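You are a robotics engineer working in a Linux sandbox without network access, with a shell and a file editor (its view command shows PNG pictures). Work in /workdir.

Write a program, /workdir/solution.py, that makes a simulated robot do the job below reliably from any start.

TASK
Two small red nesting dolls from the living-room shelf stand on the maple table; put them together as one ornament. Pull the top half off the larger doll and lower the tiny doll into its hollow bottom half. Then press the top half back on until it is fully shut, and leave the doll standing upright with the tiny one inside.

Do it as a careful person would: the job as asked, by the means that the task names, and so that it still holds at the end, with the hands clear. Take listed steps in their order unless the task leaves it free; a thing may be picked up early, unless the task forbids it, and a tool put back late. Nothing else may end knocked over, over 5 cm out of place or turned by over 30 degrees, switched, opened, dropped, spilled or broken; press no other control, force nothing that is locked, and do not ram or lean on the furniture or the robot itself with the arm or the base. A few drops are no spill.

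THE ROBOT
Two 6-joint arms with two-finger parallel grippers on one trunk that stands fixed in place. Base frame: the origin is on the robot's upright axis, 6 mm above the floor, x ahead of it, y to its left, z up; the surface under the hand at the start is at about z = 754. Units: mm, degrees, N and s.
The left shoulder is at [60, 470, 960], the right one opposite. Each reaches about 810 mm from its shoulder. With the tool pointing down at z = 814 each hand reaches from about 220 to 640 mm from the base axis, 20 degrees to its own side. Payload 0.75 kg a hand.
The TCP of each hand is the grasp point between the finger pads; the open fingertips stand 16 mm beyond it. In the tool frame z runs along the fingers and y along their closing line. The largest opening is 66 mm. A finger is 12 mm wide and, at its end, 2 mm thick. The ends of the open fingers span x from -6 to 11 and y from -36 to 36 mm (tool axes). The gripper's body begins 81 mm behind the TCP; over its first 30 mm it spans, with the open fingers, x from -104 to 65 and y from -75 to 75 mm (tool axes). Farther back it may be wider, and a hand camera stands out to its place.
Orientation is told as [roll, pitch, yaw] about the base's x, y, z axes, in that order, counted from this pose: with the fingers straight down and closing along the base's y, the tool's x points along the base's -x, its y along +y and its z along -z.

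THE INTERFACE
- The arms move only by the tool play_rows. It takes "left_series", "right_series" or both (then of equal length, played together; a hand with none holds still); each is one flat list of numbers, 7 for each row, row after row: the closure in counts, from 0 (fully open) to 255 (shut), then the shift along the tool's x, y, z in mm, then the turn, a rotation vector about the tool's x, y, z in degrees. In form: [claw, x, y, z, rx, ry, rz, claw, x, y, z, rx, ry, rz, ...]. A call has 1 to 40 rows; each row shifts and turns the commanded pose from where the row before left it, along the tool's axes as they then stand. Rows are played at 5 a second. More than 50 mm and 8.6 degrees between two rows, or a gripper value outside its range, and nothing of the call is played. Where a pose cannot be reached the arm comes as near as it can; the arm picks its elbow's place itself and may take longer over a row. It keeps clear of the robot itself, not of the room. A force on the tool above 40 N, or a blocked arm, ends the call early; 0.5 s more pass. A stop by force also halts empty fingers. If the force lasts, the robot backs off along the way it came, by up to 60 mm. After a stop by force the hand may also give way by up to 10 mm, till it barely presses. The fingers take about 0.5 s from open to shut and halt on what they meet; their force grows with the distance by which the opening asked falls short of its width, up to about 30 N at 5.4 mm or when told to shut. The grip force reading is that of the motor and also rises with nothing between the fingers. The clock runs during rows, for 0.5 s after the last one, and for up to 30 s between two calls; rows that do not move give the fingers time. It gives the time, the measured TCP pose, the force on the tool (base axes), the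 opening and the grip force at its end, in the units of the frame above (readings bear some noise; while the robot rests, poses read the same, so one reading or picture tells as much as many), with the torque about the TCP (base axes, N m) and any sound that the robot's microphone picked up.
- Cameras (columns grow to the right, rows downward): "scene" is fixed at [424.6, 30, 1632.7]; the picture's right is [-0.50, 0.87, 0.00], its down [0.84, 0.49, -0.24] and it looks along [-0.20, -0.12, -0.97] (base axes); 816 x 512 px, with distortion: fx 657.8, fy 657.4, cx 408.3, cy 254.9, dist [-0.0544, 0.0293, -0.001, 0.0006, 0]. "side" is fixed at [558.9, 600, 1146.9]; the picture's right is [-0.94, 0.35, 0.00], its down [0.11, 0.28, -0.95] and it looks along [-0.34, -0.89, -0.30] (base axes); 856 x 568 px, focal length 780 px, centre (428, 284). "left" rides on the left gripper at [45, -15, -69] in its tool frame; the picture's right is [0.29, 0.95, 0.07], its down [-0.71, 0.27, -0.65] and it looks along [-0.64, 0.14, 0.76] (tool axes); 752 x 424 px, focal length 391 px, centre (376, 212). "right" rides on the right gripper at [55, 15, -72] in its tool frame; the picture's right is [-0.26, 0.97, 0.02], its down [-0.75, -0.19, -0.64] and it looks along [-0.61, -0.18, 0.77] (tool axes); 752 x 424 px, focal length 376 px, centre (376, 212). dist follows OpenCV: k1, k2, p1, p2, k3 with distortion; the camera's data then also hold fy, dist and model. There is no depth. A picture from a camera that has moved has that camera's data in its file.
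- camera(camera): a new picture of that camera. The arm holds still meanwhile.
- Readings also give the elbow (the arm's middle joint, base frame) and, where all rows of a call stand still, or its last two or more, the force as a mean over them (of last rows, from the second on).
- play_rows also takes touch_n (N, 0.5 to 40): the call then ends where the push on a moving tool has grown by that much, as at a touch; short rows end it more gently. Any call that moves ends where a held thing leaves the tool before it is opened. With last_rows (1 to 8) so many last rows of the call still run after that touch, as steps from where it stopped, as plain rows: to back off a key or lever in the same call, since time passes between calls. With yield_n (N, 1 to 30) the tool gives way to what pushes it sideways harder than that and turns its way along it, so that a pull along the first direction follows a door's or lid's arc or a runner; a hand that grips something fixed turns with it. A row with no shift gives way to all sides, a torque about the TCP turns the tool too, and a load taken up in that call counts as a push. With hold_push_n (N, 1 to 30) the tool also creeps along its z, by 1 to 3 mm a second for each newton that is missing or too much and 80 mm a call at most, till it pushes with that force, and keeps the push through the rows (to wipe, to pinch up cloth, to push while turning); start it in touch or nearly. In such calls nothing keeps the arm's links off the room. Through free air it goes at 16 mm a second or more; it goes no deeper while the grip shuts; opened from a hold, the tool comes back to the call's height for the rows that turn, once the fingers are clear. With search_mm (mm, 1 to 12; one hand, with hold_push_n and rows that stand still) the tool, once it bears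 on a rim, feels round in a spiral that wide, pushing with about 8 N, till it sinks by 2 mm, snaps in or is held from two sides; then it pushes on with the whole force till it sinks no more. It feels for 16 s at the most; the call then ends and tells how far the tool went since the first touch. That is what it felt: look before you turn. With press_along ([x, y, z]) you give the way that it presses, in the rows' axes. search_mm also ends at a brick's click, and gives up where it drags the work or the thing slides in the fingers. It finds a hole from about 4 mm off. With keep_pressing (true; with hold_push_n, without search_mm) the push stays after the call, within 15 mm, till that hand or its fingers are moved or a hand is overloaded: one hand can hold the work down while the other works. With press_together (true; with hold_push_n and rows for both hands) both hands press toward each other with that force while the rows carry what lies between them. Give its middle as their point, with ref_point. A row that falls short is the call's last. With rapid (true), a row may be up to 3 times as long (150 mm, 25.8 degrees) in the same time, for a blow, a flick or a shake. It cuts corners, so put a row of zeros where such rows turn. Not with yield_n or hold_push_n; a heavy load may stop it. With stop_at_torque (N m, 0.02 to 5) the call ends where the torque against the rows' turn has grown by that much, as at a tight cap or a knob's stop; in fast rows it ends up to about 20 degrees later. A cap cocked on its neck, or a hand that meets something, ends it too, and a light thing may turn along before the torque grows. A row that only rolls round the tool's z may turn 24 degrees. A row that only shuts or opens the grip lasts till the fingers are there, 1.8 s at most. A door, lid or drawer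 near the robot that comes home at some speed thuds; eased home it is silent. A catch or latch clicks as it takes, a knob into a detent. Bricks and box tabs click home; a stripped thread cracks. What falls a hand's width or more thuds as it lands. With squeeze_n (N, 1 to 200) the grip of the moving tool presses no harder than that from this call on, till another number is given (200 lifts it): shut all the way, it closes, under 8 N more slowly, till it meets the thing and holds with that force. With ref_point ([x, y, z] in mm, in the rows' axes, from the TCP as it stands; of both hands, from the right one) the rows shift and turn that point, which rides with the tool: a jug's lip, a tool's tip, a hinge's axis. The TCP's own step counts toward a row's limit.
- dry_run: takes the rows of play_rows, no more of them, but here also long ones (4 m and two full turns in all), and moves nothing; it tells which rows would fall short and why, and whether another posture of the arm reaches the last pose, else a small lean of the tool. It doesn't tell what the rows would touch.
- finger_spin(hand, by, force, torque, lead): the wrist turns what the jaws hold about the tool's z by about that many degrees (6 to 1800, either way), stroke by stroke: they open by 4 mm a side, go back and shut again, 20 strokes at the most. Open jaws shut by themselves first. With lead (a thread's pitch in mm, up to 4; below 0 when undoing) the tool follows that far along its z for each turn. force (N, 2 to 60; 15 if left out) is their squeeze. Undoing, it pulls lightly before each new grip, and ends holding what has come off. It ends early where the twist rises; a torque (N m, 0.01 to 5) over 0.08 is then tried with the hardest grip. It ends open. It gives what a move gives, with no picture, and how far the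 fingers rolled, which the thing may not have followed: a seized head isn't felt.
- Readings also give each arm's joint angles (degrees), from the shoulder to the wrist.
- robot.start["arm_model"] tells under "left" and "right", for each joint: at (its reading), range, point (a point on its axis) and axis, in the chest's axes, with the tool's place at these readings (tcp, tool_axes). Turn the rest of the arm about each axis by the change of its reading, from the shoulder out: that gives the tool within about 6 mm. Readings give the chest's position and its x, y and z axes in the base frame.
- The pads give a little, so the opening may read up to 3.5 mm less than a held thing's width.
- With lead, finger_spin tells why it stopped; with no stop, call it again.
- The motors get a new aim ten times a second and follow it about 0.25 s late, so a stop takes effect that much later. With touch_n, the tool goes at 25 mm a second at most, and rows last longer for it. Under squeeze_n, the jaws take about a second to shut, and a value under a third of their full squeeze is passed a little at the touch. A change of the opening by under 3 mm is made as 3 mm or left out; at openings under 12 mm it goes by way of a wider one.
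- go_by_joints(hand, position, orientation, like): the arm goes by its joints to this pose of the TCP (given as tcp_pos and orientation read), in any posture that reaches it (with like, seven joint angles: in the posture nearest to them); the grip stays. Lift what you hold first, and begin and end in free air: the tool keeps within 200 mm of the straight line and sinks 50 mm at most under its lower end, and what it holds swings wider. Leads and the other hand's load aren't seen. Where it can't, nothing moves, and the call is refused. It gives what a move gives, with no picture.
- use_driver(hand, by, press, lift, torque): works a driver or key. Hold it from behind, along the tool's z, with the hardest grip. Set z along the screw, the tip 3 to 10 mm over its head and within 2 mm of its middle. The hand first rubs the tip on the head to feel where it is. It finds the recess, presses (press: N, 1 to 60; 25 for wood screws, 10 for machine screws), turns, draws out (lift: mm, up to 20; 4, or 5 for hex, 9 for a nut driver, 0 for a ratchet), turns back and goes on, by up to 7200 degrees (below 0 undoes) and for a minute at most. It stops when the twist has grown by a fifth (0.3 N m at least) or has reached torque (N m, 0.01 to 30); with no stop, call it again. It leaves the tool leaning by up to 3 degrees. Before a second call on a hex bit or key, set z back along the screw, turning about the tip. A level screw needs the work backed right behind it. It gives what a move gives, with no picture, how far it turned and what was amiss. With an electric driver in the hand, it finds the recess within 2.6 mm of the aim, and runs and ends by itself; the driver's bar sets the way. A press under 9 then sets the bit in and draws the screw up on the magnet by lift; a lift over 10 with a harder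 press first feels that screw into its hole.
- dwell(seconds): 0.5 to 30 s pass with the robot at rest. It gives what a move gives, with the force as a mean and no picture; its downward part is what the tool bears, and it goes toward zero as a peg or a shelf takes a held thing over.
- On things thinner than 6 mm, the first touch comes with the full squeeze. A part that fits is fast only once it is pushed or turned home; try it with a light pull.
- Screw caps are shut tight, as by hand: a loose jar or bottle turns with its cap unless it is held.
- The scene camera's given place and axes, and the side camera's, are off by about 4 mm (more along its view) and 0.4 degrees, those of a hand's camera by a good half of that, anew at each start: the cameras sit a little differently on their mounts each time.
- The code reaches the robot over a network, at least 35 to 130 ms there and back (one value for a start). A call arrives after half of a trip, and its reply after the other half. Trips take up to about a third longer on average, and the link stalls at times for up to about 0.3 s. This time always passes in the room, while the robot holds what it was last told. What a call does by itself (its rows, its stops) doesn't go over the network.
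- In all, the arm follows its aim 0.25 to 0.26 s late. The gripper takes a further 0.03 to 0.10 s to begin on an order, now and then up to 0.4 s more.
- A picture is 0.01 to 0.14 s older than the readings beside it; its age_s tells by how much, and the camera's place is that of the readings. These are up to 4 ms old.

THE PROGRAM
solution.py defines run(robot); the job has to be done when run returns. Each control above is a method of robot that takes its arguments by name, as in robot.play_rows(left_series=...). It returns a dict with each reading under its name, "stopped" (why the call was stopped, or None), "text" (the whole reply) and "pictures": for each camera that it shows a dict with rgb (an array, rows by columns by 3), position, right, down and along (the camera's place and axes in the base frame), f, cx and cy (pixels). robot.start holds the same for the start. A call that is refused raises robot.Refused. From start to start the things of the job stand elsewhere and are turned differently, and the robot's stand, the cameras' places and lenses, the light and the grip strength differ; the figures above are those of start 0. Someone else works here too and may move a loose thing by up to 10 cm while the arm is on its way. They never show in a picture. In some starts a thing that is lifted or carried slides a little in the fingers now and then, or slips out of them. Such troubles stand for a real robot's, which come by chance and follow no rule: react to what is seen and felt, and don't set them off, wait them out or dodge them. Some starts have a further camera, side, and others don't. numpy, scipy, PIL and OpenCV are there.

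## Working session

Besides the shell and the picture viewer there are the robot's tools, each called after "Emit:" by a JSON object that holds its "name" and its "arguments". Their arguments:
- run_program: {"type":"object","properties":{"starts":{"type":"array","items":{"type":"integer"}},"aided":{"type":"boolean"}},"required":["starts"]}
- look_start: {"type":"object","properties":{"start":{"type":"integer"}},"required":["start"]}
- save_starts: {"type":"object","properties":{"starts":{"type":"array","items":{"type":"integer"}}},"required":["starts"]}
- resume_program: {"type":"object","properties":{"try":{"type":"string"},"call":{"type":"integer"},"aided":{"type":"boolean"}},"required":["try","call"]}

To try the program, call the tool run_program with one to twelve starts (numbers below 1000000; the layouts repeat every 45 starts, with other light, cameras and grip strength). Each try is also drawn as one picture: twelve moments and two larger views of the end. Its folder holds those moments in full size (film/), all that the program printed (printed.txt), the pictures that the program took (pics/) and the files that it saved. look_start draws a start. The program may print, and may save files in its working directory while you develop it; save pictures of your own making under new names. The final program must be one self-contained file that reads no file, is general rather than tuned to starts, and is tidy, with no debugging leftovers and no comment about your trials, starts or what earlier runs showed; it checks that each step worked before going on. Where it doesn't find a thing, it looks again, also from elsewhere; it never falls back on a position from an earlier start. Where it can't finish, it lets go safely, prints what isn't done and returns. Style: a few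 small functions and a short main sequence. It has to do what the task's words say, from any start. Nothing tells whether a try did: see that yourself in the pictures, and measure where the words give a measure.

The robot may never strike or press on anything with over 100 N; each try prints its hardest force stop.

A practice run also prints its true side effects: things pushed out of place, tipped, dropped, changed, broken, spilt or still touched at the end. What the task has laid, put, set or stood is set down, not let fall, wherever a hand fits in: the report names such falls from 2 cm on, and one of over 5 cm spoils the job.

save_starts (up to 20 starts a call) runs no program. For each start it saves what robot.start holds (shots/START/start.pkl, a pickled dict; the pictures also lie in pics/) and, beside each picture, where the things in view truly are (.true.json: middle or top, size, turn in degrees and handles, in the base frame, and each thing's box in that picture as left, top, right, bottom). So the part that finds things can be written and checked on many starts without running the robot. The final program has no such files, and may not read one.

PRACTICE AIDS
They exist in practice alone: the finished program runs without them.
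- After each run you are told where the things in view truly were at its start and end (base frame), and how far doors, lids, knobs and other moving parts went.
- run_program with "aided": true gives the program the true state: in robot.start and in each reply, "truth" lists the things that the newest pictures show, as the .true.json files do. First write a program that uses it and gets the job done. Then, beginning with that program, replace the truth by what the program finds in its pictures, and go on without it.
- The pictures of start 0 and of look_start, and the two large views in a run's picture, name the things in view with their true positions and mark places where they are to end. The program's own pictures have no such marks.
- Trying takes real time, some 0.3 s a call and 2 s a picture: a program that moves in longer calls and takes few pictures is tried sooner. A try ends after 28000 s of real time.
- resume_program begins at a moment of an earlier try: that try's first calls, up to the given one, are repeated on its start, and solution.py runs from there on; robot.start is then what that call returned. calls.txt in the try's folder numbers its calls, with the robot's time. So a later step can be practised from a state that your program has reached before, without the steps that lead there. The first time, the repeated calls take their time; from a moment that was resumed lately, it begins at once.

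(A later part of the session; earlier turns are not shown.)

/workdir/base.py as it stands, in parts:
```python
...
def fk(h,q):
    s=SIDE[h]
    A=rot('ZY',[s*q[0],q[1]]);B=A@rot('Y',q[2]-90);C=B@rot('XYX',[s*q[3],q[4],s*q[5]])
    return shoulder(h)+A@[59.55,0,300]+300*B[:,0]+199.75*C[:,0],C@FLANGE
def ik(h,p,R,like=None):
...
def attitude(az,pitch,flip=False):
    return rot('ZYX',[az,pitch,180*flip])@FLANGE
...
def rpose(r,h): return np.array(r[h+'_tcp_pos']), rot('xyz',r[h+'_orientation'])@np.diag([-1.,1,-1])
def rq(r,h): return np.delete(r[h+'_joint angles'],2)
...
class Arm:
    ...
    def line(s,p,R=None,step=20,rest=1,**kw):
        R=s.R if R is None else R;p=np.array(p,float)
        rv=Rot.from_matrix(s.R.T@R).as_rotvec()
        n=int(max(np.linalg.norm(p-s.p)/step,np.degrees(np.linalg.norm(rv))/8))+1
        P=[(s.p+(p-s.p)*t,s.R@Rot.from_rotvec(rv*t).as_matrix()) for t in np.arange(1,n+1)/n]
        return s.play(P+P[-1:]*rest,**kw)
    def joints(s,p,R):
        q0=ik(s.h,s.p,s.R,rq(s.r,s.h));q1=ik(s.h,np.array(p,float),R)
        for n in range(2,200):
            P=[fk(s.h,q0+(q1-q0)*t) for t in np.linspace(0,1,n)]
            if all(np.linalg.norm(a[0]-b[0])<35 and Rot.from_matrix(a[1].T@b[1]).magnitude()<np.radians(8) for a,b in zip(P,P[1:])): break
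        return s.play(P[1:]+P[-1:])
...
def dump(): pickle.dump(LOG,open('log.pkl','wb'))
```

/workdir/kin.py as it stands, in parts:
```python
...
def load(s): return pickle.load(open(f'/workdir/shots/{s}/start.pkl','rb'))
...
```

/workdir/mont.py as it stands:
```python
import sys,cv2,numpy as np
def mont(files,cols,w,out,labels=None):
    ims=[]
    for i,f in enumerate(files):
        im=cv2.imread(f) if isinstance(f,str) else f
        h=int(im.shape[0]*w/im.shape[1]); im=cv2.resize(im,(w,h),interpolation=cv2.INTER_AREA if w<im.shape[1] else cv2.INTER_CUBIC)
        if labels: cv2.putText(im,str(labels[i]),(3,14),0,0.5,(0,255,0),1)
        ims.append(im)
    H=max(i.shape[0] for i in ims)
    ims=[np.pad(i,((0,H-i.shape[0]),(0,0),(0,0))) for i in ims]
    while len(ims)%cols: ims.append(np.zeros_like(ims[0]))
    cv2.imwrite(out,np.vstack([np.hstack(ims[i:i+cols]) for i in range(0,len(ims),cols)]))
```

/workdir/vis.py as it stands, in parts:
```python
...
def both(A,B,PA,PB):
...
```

View /workdir/pics/m.png

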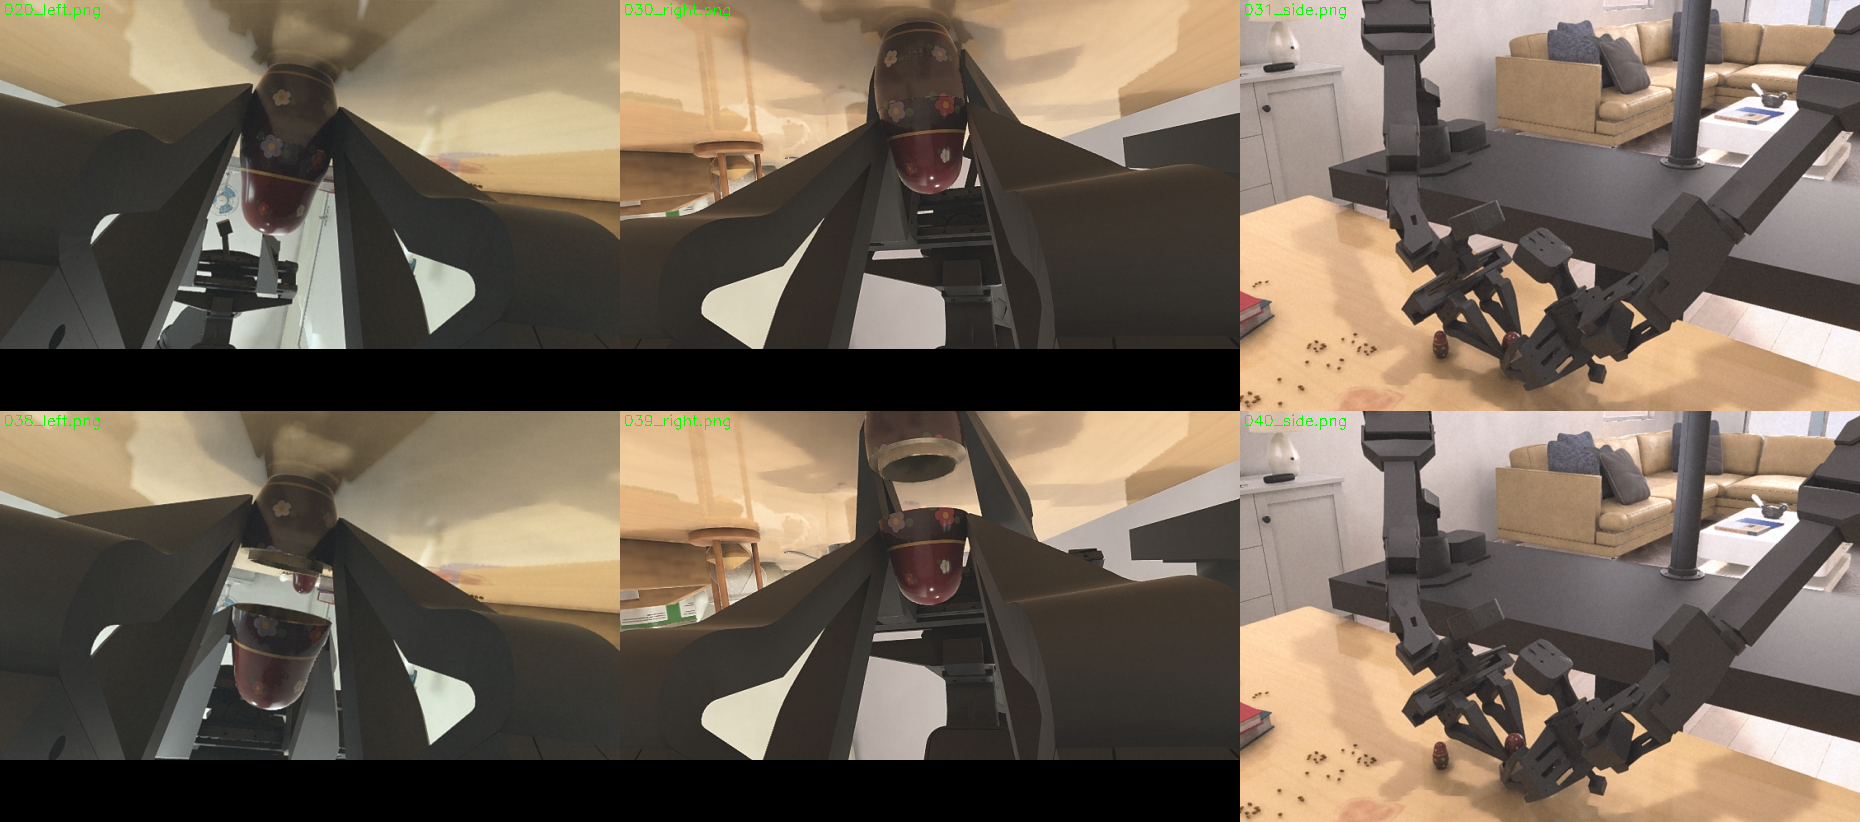

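```bash
cd /workdir && cat > e.py <<'EOF'
def run(robot):
    L=Arm(robot,'left');R=Arm(robot,'right')
    L.joints([450,170,900],attitude(-95,37));R.joints([450,-80,900],attitude(85,37))
    for j,slack,st in ((0,1,.03),(1,3,.03),(1,-3.5,-.03),(2,1.5,.04),(3,1.5,.1),(4,1.5,.08),(4,-1.5,-.08)):
        for i in range(25):
            P=[]
            for a in (L,R):
                q=rq(a.r,a.h);c=ik(a.h,a.p,a.R,q);d=np.eye(6)[j]*(st if i else slack)
                P.append([fk(a.h,c+d*min(1,k/3)) for k in range(1,5)])
            both(L,R,*P)
    dump()
EOF
cat base.py vis.py e.py > solution.py
```

```text
(no output)
```

Emit:
{"name": "run_program", "arguments": {"starts": [4], "aided": true}}

```text
start 4: the program ran to its end; ended at 247 s after 177 calls; force stops 0; side effects: none; picture: runs/012_start4/film.png
truly, at the start (base frame, mm): second smallest nesting doll middle [442.0, 8.0, 766.0], turned 79.0 degrees; smallest nesting doll middle [458.0, -85.0, 770.0], turned -151.0 degrees; top of the second smallest nesting doll middle [442.0, 8.0, 791.0], turned 79.0 degrees; tea timer middle [671.0, 129.0, 815.0], turned 90.0 degrees; poetry book middle [620.0, -387.0, 785.0], turned 89.0 degrees
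truly, at the end (base frame, mm): second smallest nesting doll middle [442.0, 8.0, 766.0], turned 79.0 degrees; smallest nesting doll middle [458.0, -85.0, 770.0], turned -151.0 degrees; top of the second smallest nesting doll middle [442.0, 8.0, 791.0], turned 79.0 degrees; tea timer middle [671.0, 129.0, 815.0], turned 90.0 degrees; tumbler middle [660.0, 329.0, 798.0], turned 32.0 degrees; poetry book middle [620.0, -387.0, 785.0], turned 89.0 degrees; mug middle [662.0, 426.0, 800.0], turned -150.0 degrees; travel book middle [620.0, -387.0, 764.0], turned 102.0 degrees; teaspoon middle [753.0, 356.0, 759.0], turned 88.0 degrees; mug middle [629.0, 550.0, 800.0], turned 107.0 degrees; sugar bowl lid middle [847.0, 279.0, 828.0], turned 112.0 degrees
```

```bash
cd /workdir && cat > an.py <<'EOF'
from base import *
LOG=pickle.load(open('runs/012_start4/log.pkl','rb'))
np.set_printoptions(precision=2,suppress=True,linewidth=200)
for h in ('left','right'):
    M=[m for m in LOG if m['kind']=='move' and m['h']==h][1:]
    Q=np.array([ik(h,*rpose(m['r'],h),rq(m['r'],h)) for m in M]);C=np.array([ik(h,m['p'],m['R'],rq(m['r'],h)) for m in M])
    for k,(j,st) in enumerate(((0,.03),(1,.03),(1,-.03),(2,.04),(3,.1),(4,.08),(4,-.08))):
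        s=slice(25*k,25*k+25);print(h,j,st,'lead',((C[s,j]-Q[s,j])*100).round().astype(int));print('      step',(np.diff(Q[s,j])*100).round().astype(int))
print(M[-1]['r']['text'])
EOF
python an.py
```

```text
left 0 0.03 lead [16 18 14 12 15 18 17 20 22 14 14 17 16 21 24 29 27 29 21 24 27 18 21 24 25]
      step [ 1  7  5  0  0  3  0  1 11  3  0  4 -1 -1 -1  5  1 11  0  0 12 -1  0  2]
left 1 0.03 lead [-67 -68 -62 -59 -56 -53 -50 -61 -58 -79 -82 -76 -73 -70 -67 -64 -61 -58 -87 -79 -74 -73 -70 -69 -85]
      step [ 4 -3  0  0  0  0 14  0 24  6 -3  0  0  0  0  0  0 32 -6 -1  2  0  1 20]
left 1 -0.03 lead [-282 -285 -279 -281 -284 -289 -288 -291 -294 -297 -280 -283 -285 -289 -292 -276 -260 -264 -267 -270 -268 -271 -274 -277 -269]
      step [  0  -8  -1   0   1  -3   0   0   0 -20   0  -1   1   0 -19 -19   1   0   0  -5   0   0   0 -11]
left 2 0.04 lead [106 104 108 110 114 118 115 102  82  86  93  85  97  68  46  60  64  66  43  52  36  28  32  41  45]
      step [ 6  0  2  0  0  6 17 25  0 -4 12 -7 32 26 -9  0  2 26 -5 20 12  0 -5  0]
left 3 0.1 lead [-53 -40 -30 -18  -8 -92 -83 -73 -45 -35 -58 -49 -34 -24 -68 -58 -43 -33 -75 -62 -59 -48 -41 -49 -81]
      step [ -2   0  -2   0  94   1   0 -18   0  33   1  -5   0  53   0  -5   0  53  -3   7  -1   3  18  42]
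left 4 0.08 lead [-69 -60 -50 -48 -41 -25 -66 -54 -46 -38 -29 -19 -11 -20 -25 -17  -9 -32 -13  -5  -6   6  17  25 -41]
      step [ -1  -1   5   1  -8  48  -3   0   0  -2  -1  -1  17  13   0   0  31 -11  -1  10  -5  -3   0  74]
left 4 -0.08 lead [ -90  -56  -66  -65  -80  -76  -85  -93 -101  -84  -92  -62  -74  -82  -81  -89  -97  -77  -78  -86  -94 -100 -119 -116 -130]
      step [-41   1  -8   7 -12   1   0   0 -25   0 -38   4   0  -9   1   0 -29  -7   0   0  -2  11 -11   5]
right 0 0.03 lead [15 12 15 18 13  5  8 12 18 20 21 19 22 25 31 34 26 29 32 34 37 40 43 46 41]
      step [ 6  0  0  8 11  0 -1 -3  1  2  5  0  0 -2  0 11  0  0  1  0  0  0  0  8]
right 1 0.03 lead [129 116 117 120 126 114 117 100 103 107 100 103 104  97  81  82  85  89  86  95  97 102  79  79  84]
      step [16  2  0 -3 14  0 21  0 -1 10  0  1 10 20  2  0 -1  6 -6  2 -2 26  3 -2]
right 1 -0.03 lead [-140 -144 -147 -144 -147 -137 -140 -145 -129 -135 -138 -141 -120 -112 -115 -113 -112 -115  -96  -98 -101 -104 -109 -112 -115]
      step [  0   0  -6   0 -13   0   2 -19   3   0   0 -24 -12   1  -6  -3   0 -22  -1   0   0   2   0  -1]
right 2 0.04 lead [ -78  -78  -91  -87  -77  -73  -87  -83  -97  -90  -86 -131 -127 -123 -108 -104 -108 -120 -130 -140 -136 -132 -140 -157 -179]
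      step [  4  16   0  -6   0  18   0  19  -4   0  49   0   0 -10   0   7  16  14  14   0   0  12  21  26]
right 3 0.1 lead [-19 -18  -8   2  32  42 -51 -41 -31  -7  -4   6  49  17   2   8  18  22  33 -44 -34 -24 -13   4  14]
      step [  9   0   0 -20   0 103   0   0 -15   7   0 -34  43  25   4   0   6  -2  87   0   0  -1  -7   0]
right 4 0.08 lead [ 32  35  43   0   8  15  27  26  34  44  55 -11  -3   7  25  22  18  26 -22 -14  -6   1   9  12  20]
      step [  6   0  51   0   1  -4   9   0  -2  -3  74   0  -2 -10  10  12   0  56   0   0   1   0   5   0]
right 4 -0.08 lead [-106  -45  -53  -64  -67  -62  -42  -46  -49  -61  -56  -67  -28  -26  -34  -49  -47  -55  -49  -57  -65  -20  -24   -5   -6]
      step [-70   0   3  -5 -13 -28  -4  -5   4 -13   3 -47 -10   0   7 -11   0 -14   1   0 -53  -5 -26  -7]
time_s: 246.8
left_tcp_pos: [428.2, 159.4, 888.4]
left_orientation: [-7.8, -55.8, -88.8]
left_force: [-7.4, 2.2, -4.1]
left_ft_torque: [-0.05, 0.04, 0.02]
left_grip_width: 66.1
left_finger_force: 0.0
left_joint angles: [20.5, 27.8, 0.0, 103.4, 69.5, 60.0, -116.7]
left_elbow: [241.1, 402.9, 1198.1]
right_tcp_pos: [421.9, -75.4, 886.5]
right_orientation: [7.3, -53.1, 79.0]
right_force: [7.4, 4.0, -5.8]
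right_ft_torque: [0.02, 0.21, 0.33]
right_grip_width: 66.1
right_finger_force: 0.1
right_joint angles: [33.3, 28.3, 0.0, 101.0, 75.7, 42.6, -105.7]
right_elbow: [223.1, -362.9, 1196.0]
left joints allow a turn about the tool's z of: [50.0, -290.0]
right joints allow a turn about the tool's z of: [280.0, -70.0]
chest position: [0.0, -0.1, 960.1]
chest axes: [[1.0, 0.0, 0.0], [0.0, 1.0, 0.0], [0.0, 0.0, 1.0]]
```

```bash
cd /workdir && cat > plot.py <<'EOF'
import cv2,numpy as np
COL=[(200,0,0),(0,150,0),(0,0,220),(0,160,200),(200,0,200),(0,0,0)]
def panel(Y,title='',w=800,h=150,X=None,dots=False):
    Y=np.array(Y,float);Y=Y[:,None] if Y.ndim==1 else Y;im=np.full((h,w,3),255,np.uint8);lo,hi=np.nanmin(Y),np.nanmax(Y);hi+=1e-9
    X=np.arange(len(Y)) if X is None else np.array(X,float);x=(X-X.min())/(np.ptp(X)+1e-9)*(w-50)+45
    fy=lambda y:(hi-y)/(hi-lo)*(h-20)+10
    if lo<0<hi: cv2.line(im,(45,int(fy(0))),(w,int(fy(0))),(200,200,200))
    for k in range(Y.shape[1]):
        P=np.c_[x,fy(Y[:,k])].astype(np.int32)
        if not dots: cv2.polylines(im,[P],False,COL[k%6],1,cv2.LINE_AA)
        for p in P: cv2.circle(im,tuple(map(int,p)),1,COL[k%6],-1)
    cv2.putText(im,'%.2f'%hi,(0,12),0,.4,(0,0,0));cv2.putText(im,'%.2f'%lo,(0,h-4),0,.4,(0,0,0));cv2.putText(im,title,(60,12),0,.45,(0,0,0));cv2.rectangle(im,(0,0),(w-1,h-1),(150,150,150))
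    return im
EOF
cat > an.py <<'EOF'
from base import *
from plot import *
from mont import mont
LOG=pickle.load(open('runs/012_start4/log.pkl','rb'))
I={}
for h in ('left','right'):
    M=[m for m in LOG if m['kind']=='move' and m['h']==h]
    Q=np.array([ik(h,*rpose(m['r'],h),rq(m['r'],h)) for m in M]);C=np.array([ik(h,m['p'],m['R'],rq(m['r'],h)) for m in M])
    I[h]=[panel(np.c_[C[:,j],Q[:,j]],h+str(j)) for j in range(6)]
mont([x for p in zip(I['left'],I['right']) for x in p],2,800,'pics/m.png')
EOF
python an.py; head -c 2500 runs/012_start4/calls.txt; echo; sed -n 10,13p runs/012_start4/calls.txt | cut -c1-600
```

```text
1 4.6 s play_rows
2 9.2 s play_rows
3 10.5 s play_rows
4 11.9 s play_rows
5 13.2 s play_rows
6 14.6 s play_rows
7 16.0 s play_rows
8 17.4 s play_rows
9 18.7 s play_rows
10 20.1 s play_rows
11 21.4 s play_rows
12 22.8 s play_rows
13 24.1 s play_rows
14 25.5 s play_rows
15 26.9 s play_rows
16 28.2 s play_rows
17 29.6 s play_rows
18 30.9 s play_rows
19 32.3 s play_rows
20 33.6 s play_rows
21 35.0 s play_rows
22 36.4 s play_rows
23 37.7 s play_rows
24 39.1 s play_rows
25 40.5 s play_rows
26 41.8 s play_rows
27 43.2 s play_rows
28 44.5 s play_rows
29 45.9 s play_rows
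30 47.3 s play_rows
31 48.6 s play_rows
32 50.0 s play_rows
33 51.3 s play_rows
34 52.7 s play_rows
35 54.0 s play_rows
36 55.4 s play_rows
37 56.8 s play_rows
38 58.1 s play_rows
39 59.5 s play_rows
40 60.8 s play_rows
41 62.2 s play_rows
42 63.5 s play_rows
43 64.9 s play_rows
44 66.2 s play_rows
45 67.6 s play_rows
46 68.9 s play_rows
47 70.3 s play_rows
48 71.7 s play_rows
49 73.0 s play_rows
50 74.4 s play_rows
51 75.7 s play_rows
52 77.1 s play_rows
53 78.4 s play_rows
54 79.8 s play_rows
55 81.1 s play_rows
56 82.5 s play_rows
57 83.9 s play_rows
58 85.2 s play_rows
59 86.6 s play_rows
60 87.9 s play_rows
61 89.3 s play_rows
62 90.6 s play_rows
63 92.0 s play_rows
64 93.3 s play_rows
65 94.7 s play_rows
66 96.1 s play_rows
67 97.4 s play_rows
68 98.8 s play_rows
69 100.1 s play_rows
70 101.5 s play_rows
71 102.8 s play_rows
72 104.2 s play_rows
73 105.5 s play_rows
74 106.9 s play_rows
75 108.2 s play_rows
76 109.6 s play_rows
77 111.0 s play_rows
78 112.3 s play_rows
79 113.7 s play_rows
80 115.0 s play_rows
81 116.4 s play_rows
82 117.7 s play_rows
83 119.1 s play_rows
84 120.5 s play_rows
85 121.8 s play_rows
86 123.2 s play_rows
87 124.5 s play_rows
88 125.9 s play_rows
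89 127.2 s play_rows
90 128.6 s play_rows
91 129.9 s play_rows
92 131.3 s play_rows
93 132.7 s play_rows
94 134.0 s play_rows
95 135.4 s play_rows
96 136.7 s play_rows
97 138.1 s play_rows
98 139.4 s play_rows
99 140.8 s play_rows
100 142.1 s play_rows
101 143.5 s play_rows
102 144.8 s play_rows
103 146.2 s play_rows
104 147.6 s play_rows
105 148.9 s play_rows
106 150.3 s play_rows
107 151.6 s play_rows
108 153.0 s play_rows
109 154.3 s play_rows
110 155.7 s play_rows
111 157.0 s play_rows
112 158.4 s play_rows
113 159.7 s play_rows
114 161.1 s play_rows
115 162.4 s play_rows
116 163.8 s play_rows
117 165.2 s play_rows
118 166.5 s play_rows
119 167.9 s play_rows
120 169.2 s play_rows
121 170.6 s play_rows
122 171.9 s play
10 20.1 s play_rows
11 21.4 s play_rows
12 22.8 s play_rows
13 24.1 s play_rows
```

View /workdir/pics/m.png

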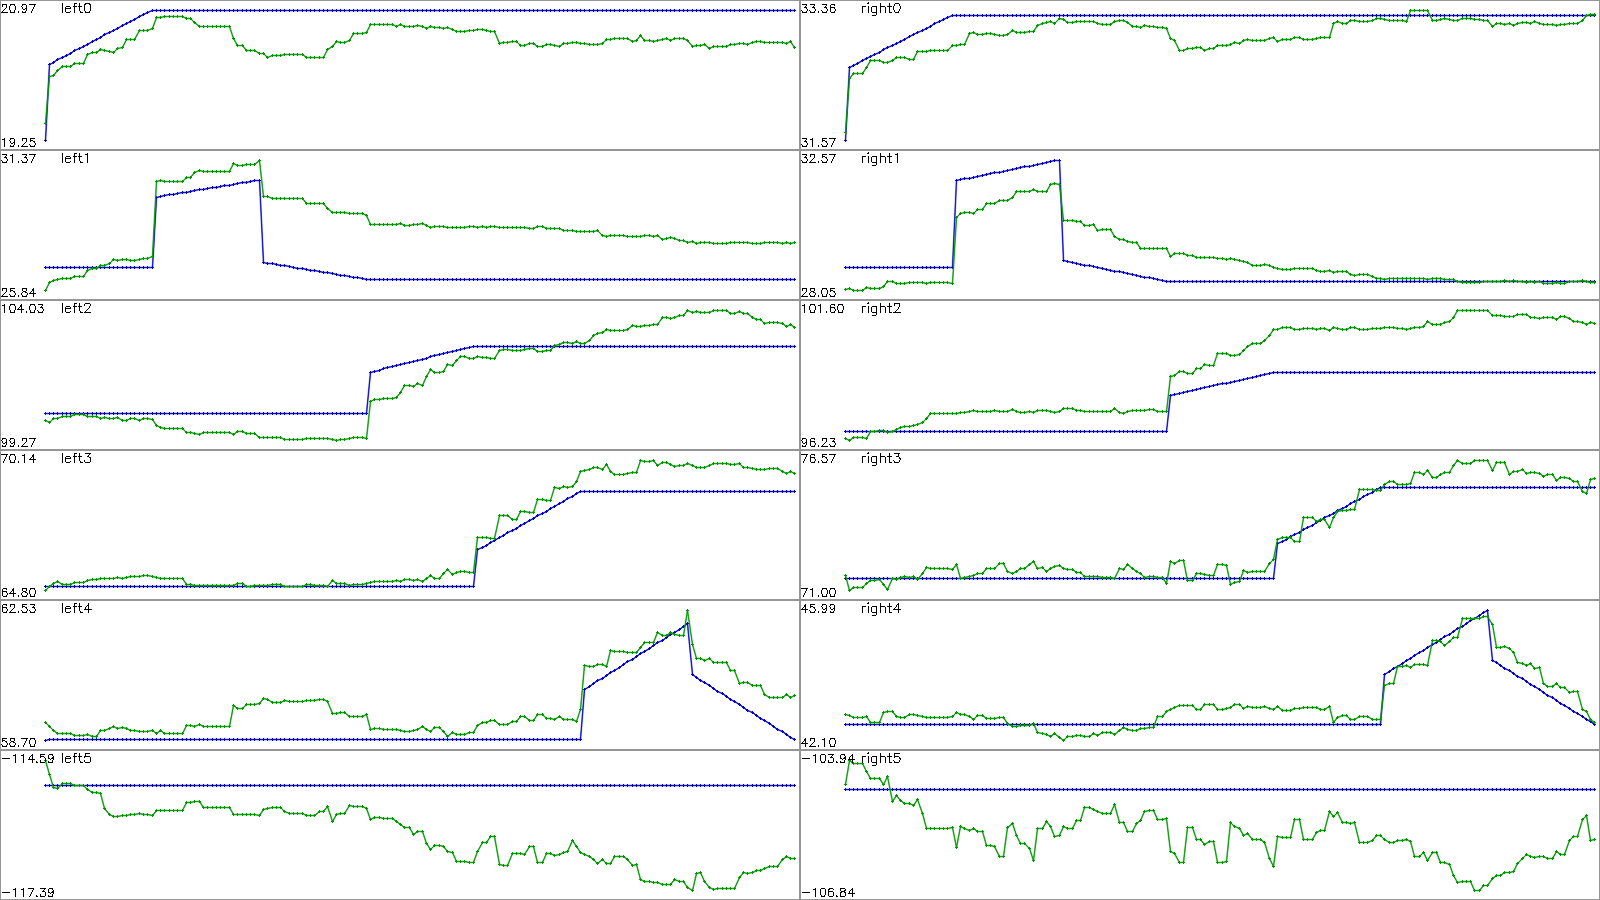

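```bash
cd /workdir && cat > an.py <<'EOF'
from base import *
from plot import *
from mont import mont
import sys
LOG=pickle.load(open('runs/%s/log.pkl'%sys.argv[1],'rb'))
I={}
for h in ('left','right'):
    M=[m for m in LOG if m['kind']=='move' and m['h']==h];p0,R0=M[0]['p'],M[0]['R']
    f=lambda p,R:np.r_[R0.T@(p-p0),Rot.from_matrix(R0.T@R).as_rotvec(degrees=True)]
    Q=np.array([f(*rpose(m['r'],h)) for m in M]);C=np.array([f(m['p'],m['R']) for m in M])
    I[h]=[panel(np.c_[C[:,j],Q[:,j]] if len(sys.argv)<3 else Q[:,j]-C[:,j],h+' '+'x y z rx ry rz'.split()[j]) for j in range(6)]
mont([x for p in zip(I['left'],I['right']) for x in p],2,800,'pics/m.png')
EOF
python an.py 012_start4
```

```text
(no output)
```

View /workdir/pics/m.png

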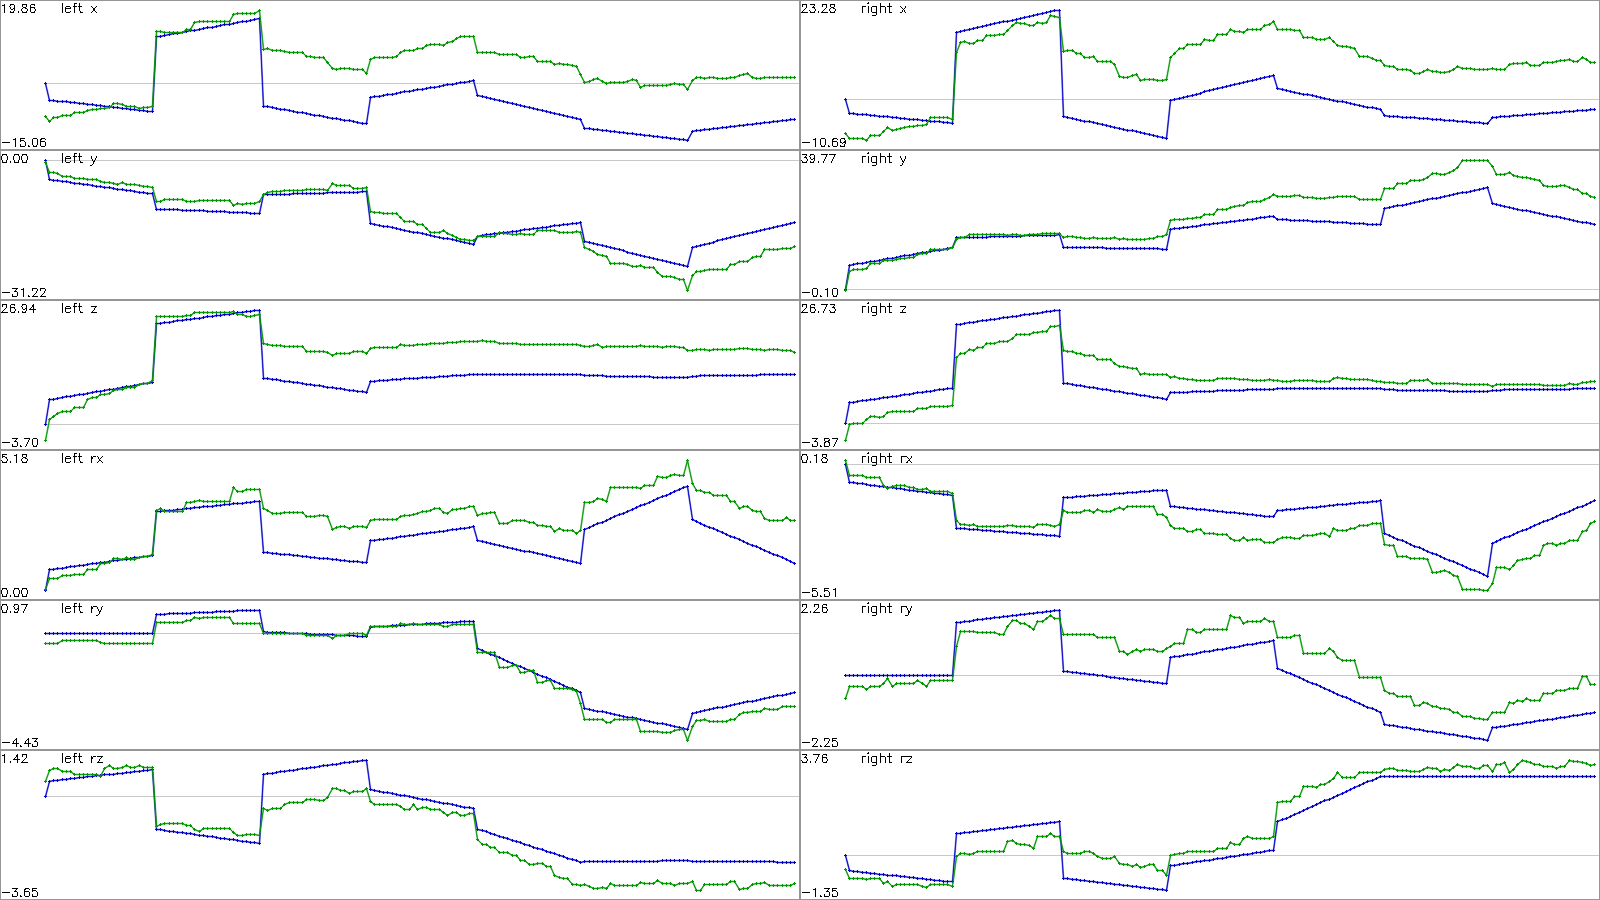

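```bash
cd /workdir && python an.py 011_start4 d
```

```text
(no output)
```

View /workdir/pics/m.png

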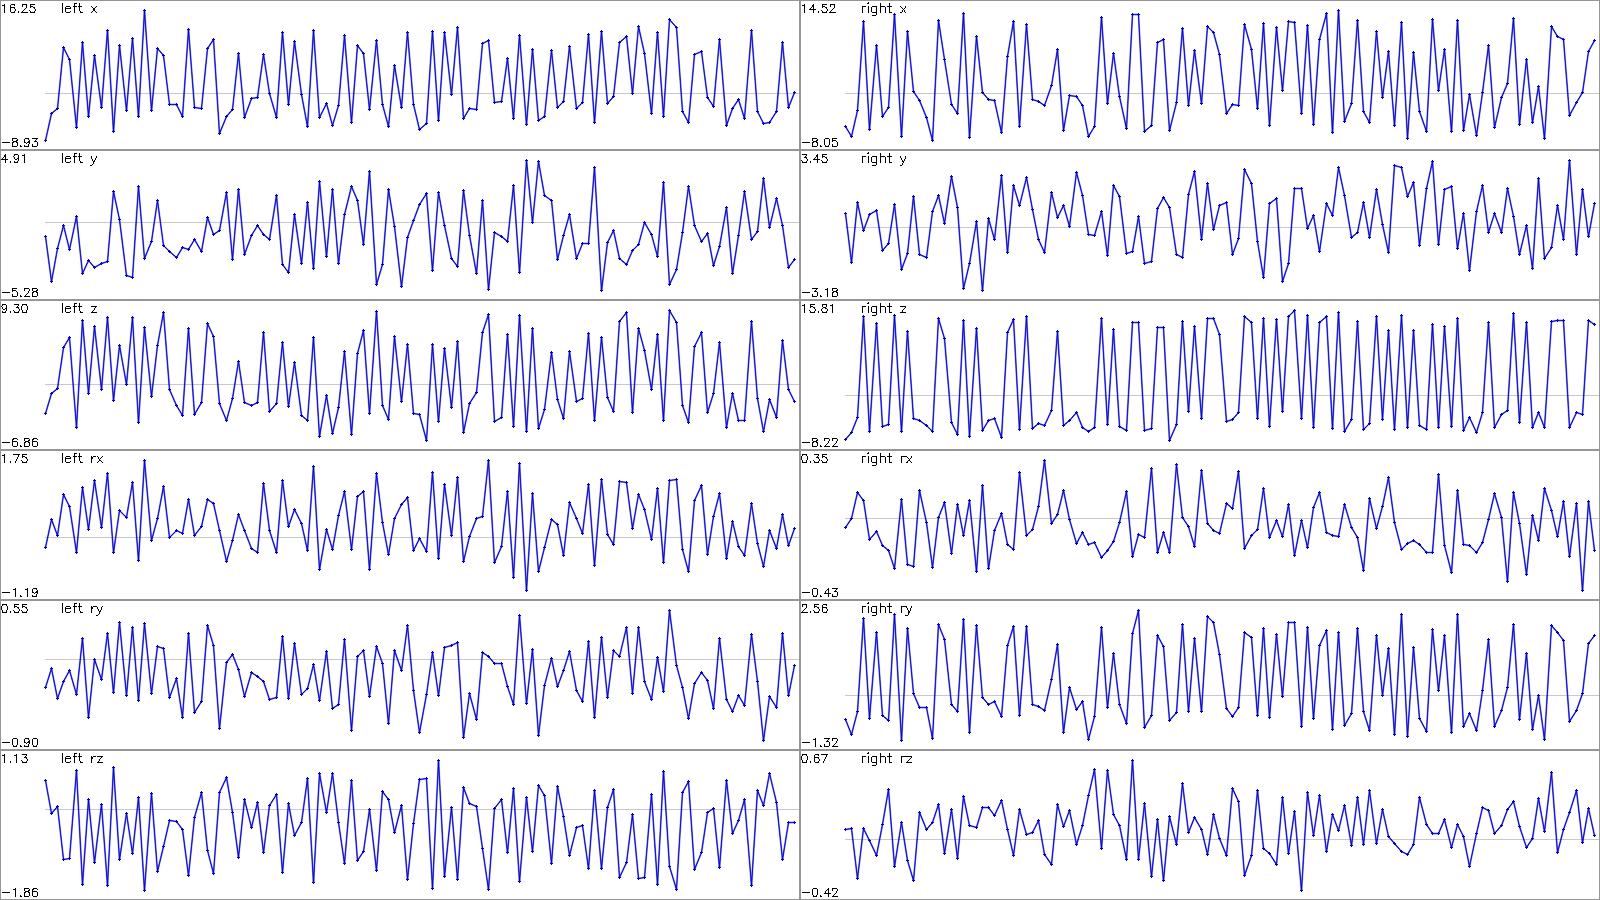

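```bash
cd /workdir && cat > e.py <<'EOF'
def run(robot):
    L=Arm(robot,'left');R=Arm(robot,'right')
    L.joints([450,170,900],attitude(-95,37));R.joints([450,-80,900],attitude(45,55))
    for st,n in ((.3,12),(1,10),(2.5,6)):
        for d in ([0,0,-1],[1,0,0],[0,1,0],[-1,0,0],[0,-1,0],[0,0,1]):
            for i in range(n):
                both(L,R,*[[(a.p+st*np.array(d),a.R)] for a in (L,R)])
    dump()
EOF
cat base.py vis.py e.py > solution.py
cat > an.py <<'EOF'
from base import *
from plot import *
from mont import mont
import sys
LOG=pickle.load(open('runs/%s/log.pkl'%sys.argv[1],'rb'))
I={}
for h in ('left','right'):
    M=[m for m in LOG if m['kind']=='move' and m['h']==h];p0,R0=M[0]['p'],M[0]['R']
    f=lambda p,R:np.r_[(p-p0),Rot.from_matrix(R@R0.T).as_rotvec(degrees=True)]
    Q=np.array([f(*rpose(m['r'],h)) for m in M]);C=np.array([f(m['p'],m['R']) for m in M])
    I[h]=[panel(np.c_[C[:,j],Q[:,j]],h+' '+'x y z rx ry rz'.split()[j],h=220) for j in range(3)]+[panel(Q[:,3:],'rot',h=220)]
mont([x for p in zip(I['left'],I['right']) for x in p],2,800,'pics/m.png')
EOF
```

```text
(no output)
```

Emit:
{"name": "run_program", "arguments": {"starts": [4], "aided": true}}

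```text
start 4: the program ran to its end; ended at 134 s after 170 calls; force stops 0; side effects: none; picture: runs/013_start4/film.png
truly, at the start (base frame, mm): second smallest nesting doll middle [442.0, 8.0, 766.0], turned 79.0 degrees; smallest nesting doll middle [458.0, -85.0, 770.0], turned -151.0 degrees; top of the second smallest nesting doll middle [442.0, 8.0, 791.0], turned 79.0 degrees; tea timer middle [671.0, 129.0, 815.0], turned 90.0 degrees; poetry book middle [620.0, -387.0, 785.0], turned 89.0 degrees
truly, at the end (base frame, mm): second smallest nesting doll middle [442.0, 8.0, 766.0], turned 79.0 degrees; smallest nesting doll middle [458.0, -85.0, 770.0], turned -151.0 degrees; top of the second smallest nesting doll middle [442.0, 8.0, 791.0], turned 79.0 degrees; tea timer middle [671.0, 129.0, 815.0], turned 90.0 degrees; tumbler middle [660.0, 329.0, 798.0], turned 32.0 degrees; mug middle [662.0, 426.0, 800.0], turned -150.0 degrees; poetry book middle [620.0, -387.0, 785.0], turned 89.0 degrees; travel book middle [620.0, -387.0, 764.0], turned 102.0 degrees; teaspoon middle [753.0, 356.0, 759.0], turned 88.0 degrees; mug middle [629.0, 550.0, 800.0], turned 107.0 degrees; sugar bowl lid middle [847.0, 279.0, 828.0], turned 112.0 degrees; sugar bowl middle [847.0, 279.0, 785.0], turned 112.0 degrees; wooden tray middle [872.0, -69.0, 783.0], turned 85.0 degrees
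```

```bash
cd /workdir && python an.py 013_start4
```

```text
(no output)
```

View /workdir/pics/m.png

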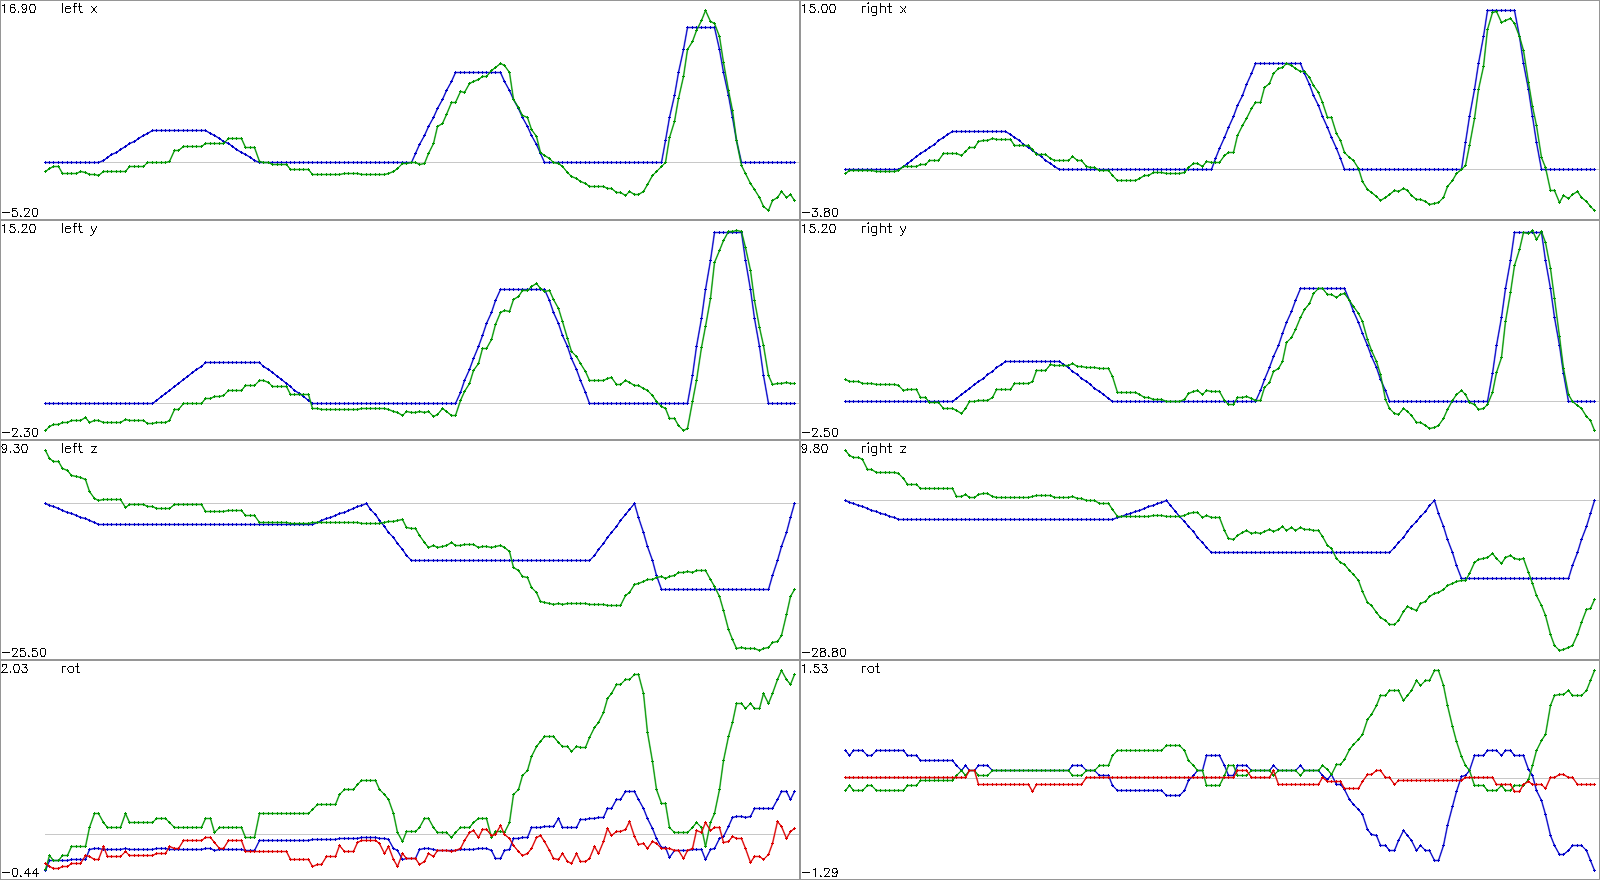

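```bash
cd /workdir && cat > an.py <<'EOF'
from base import *
import sys
for run in ('012_start4','011_start4','013_start4'):
  LOG=pickle.load(open('runs/%s/log.pkl'%run,'rb'))
  for h in ('left','right'):
    M=[m for m in LOG if m['kind']=='move' and m['h']==h]
    Q=np.array([ik(h,*rpose(m['r'],h),rq(m['r'],h)) for m in M]);C=np.array([ik(h,m['p'],m['R'],rq(m['r'],h)) for m in M])
    F=np.array([np.r_[m['r'][h+'_force'],m['r'][h+'_ft_torque']] for m in M])
    T=[]
    for q,f in zip(Q,F):
        p,R=fk(h,q);J=np.array([np.r_[(fk(h,q+d)[0]-p)/1000,Rot.from_matrix(fk(h,q+d)[1]@R.T).as_rotvec()]/np.radians(.01) for d in np.eye(6)*.01]);T.append(-J@f)
    T=np.array(T);D=C-Q
    out=[]
    for j in range(6):
        k=np.polyfit(D[:,j],T[:,j],1);out.append((round(k[0],2),round(k[1],2),round(np.std(T[:,j]-np.polyval(k,D[:,j])),2),round(T[:,j].std(),2)))
    print(run,h,[tuple(map(float,o)) for o in out])
    if run[:3]=='012':
      for dp,dr in ((1e-9,1e-9),(.1,1e-9),(.1,.01),(.05,.01),(.1,.1),(.2,.01)):
        p,R=M[0]['p'],M[0]['R'];E=[]
        for i in range(1,len(M)):
            P=[fk(h,C[i-1]+(C[i]-C[i-1])*k/3) for k in range(4)]
            for a,b in zip(P,P[1:]):
                t=a[1].T@(b[0]-a[0]);r=Rot.from_matrix(a[1].T@b[1]).as_rotvec(degrees=True)
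                p=p+R@(np.round(t/dp)*dp);R=R@Rot.from_rotvec(np.round(r/dr)*dr,degrees=True).as_matrix()
            E.append(ik(h,p,R,Q[i])-Q[i]-T[i]/[3.8,2.5,5,100,4,100])
        print('  ',dp,dr,np.std(E,0))
EOF
python an.py
```

```text
012_start4 left [(1.99, -0.21, 1.66, 1.69), (1.45, 0.91, 0.68, 1.52), (-0.1, -0.0, 2.54, 2.54), (0.42, 0.34, 0.74, 0.75), (0.75, 1.19, 1.92, 1.94), (-0.01, 0.02, 0.04, 0.04)]
   1e-09 1e-09 [0.44 0.47 0.91 0.38 0.56 0.65]
   0.1 1e-09 [0.45 0.47 0.34 0.19 0.6  0.2 ]
   0.1 0.01 [0.48 0.41 0.31 0.17 0.48 0.17]
   0.05 0.01 [0.43 0.48 1.07 0.22 0.46 0.66]
   0.1 0.1 [0.48 0.69 0.46 1.11 1.12 0.48]
   0.2 0.01 [0.63 0.72 1.29 0.39 0.42 0.63]
012_start4 right [(0.59, 0.82, 0.91, 0.92), (2.66, -1.32, 1.33, 2.33), (0.68, 1.61, 1.61, 1.69), (0.12, -0.06, 0.42, 0.43), (0.33, 1.14, 1.14, 1.15), (0.02, -0.0, 0.05, 0.06)]
   1e-09 1e-09 [0.27 0.53 0.71 0.36 0.41 0.57]
   0.1 1e-09 [0.25 0.29 0.3  0.33 0.42 0.36]
   0.1 0.01 [0.26 0.27 0.29 0.28 0.3  0.31]
   0.05 0.01 [0.27 0.45 0.75 0.46 0.27 0.61]
   0.1 0.1 [0.37 0.44 0.46 1.13 1.16 0.75]
   0.2 0.01 [0.48 0.95 1.45 0.87 0.4  1.01]
011_start4 left [(2.91, -0.59, 1.69, 1.8), (1.81, 0.01, 1.03, 2.15), (5.83, 0.23, 1.55, 2.86), (0.48, 0.29, 0.89, 0.89), (0.37, 0.03, 1.97, 1.98), (0.05, -0.0, 0.06, 0.07)]
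011_start4 right [(1.13, -0.0, 0.39, 0.44), (1.8, -0.12, 1.64, 2.67), (5.85, -0.16, 2.05, 3.14), (0.1, 0.01, 0.1, 0.11), (-0.13, -0.24, 1.66, 1.66), (0.01, 0.01, 0.06, 0.06)]
013_start4 left [(6.43, 0.06, 1.19, 1.62), (1.74, 0.16, 0.9, 1.56), (6.11, -1.19, 1.22, 2.46), (-2.54, 0.29, 0.63, 0.73), (-2.95, -1.37, 1.45, 1.55), (0.06, 0.02, 0.05, 0.05)]
013_start4 right [(3.26, -0.13, 0.34, 0.57), (1.25, 0.18, 1.48, 1.8), (6.61, -0.52, 1.81, 3.24), (-0.11, -0.04, 0.05, 0.05), (-0.78, -0.45, 1.53, 1.55), (-0.13, 0.03, 0.03, 0.05)]
```

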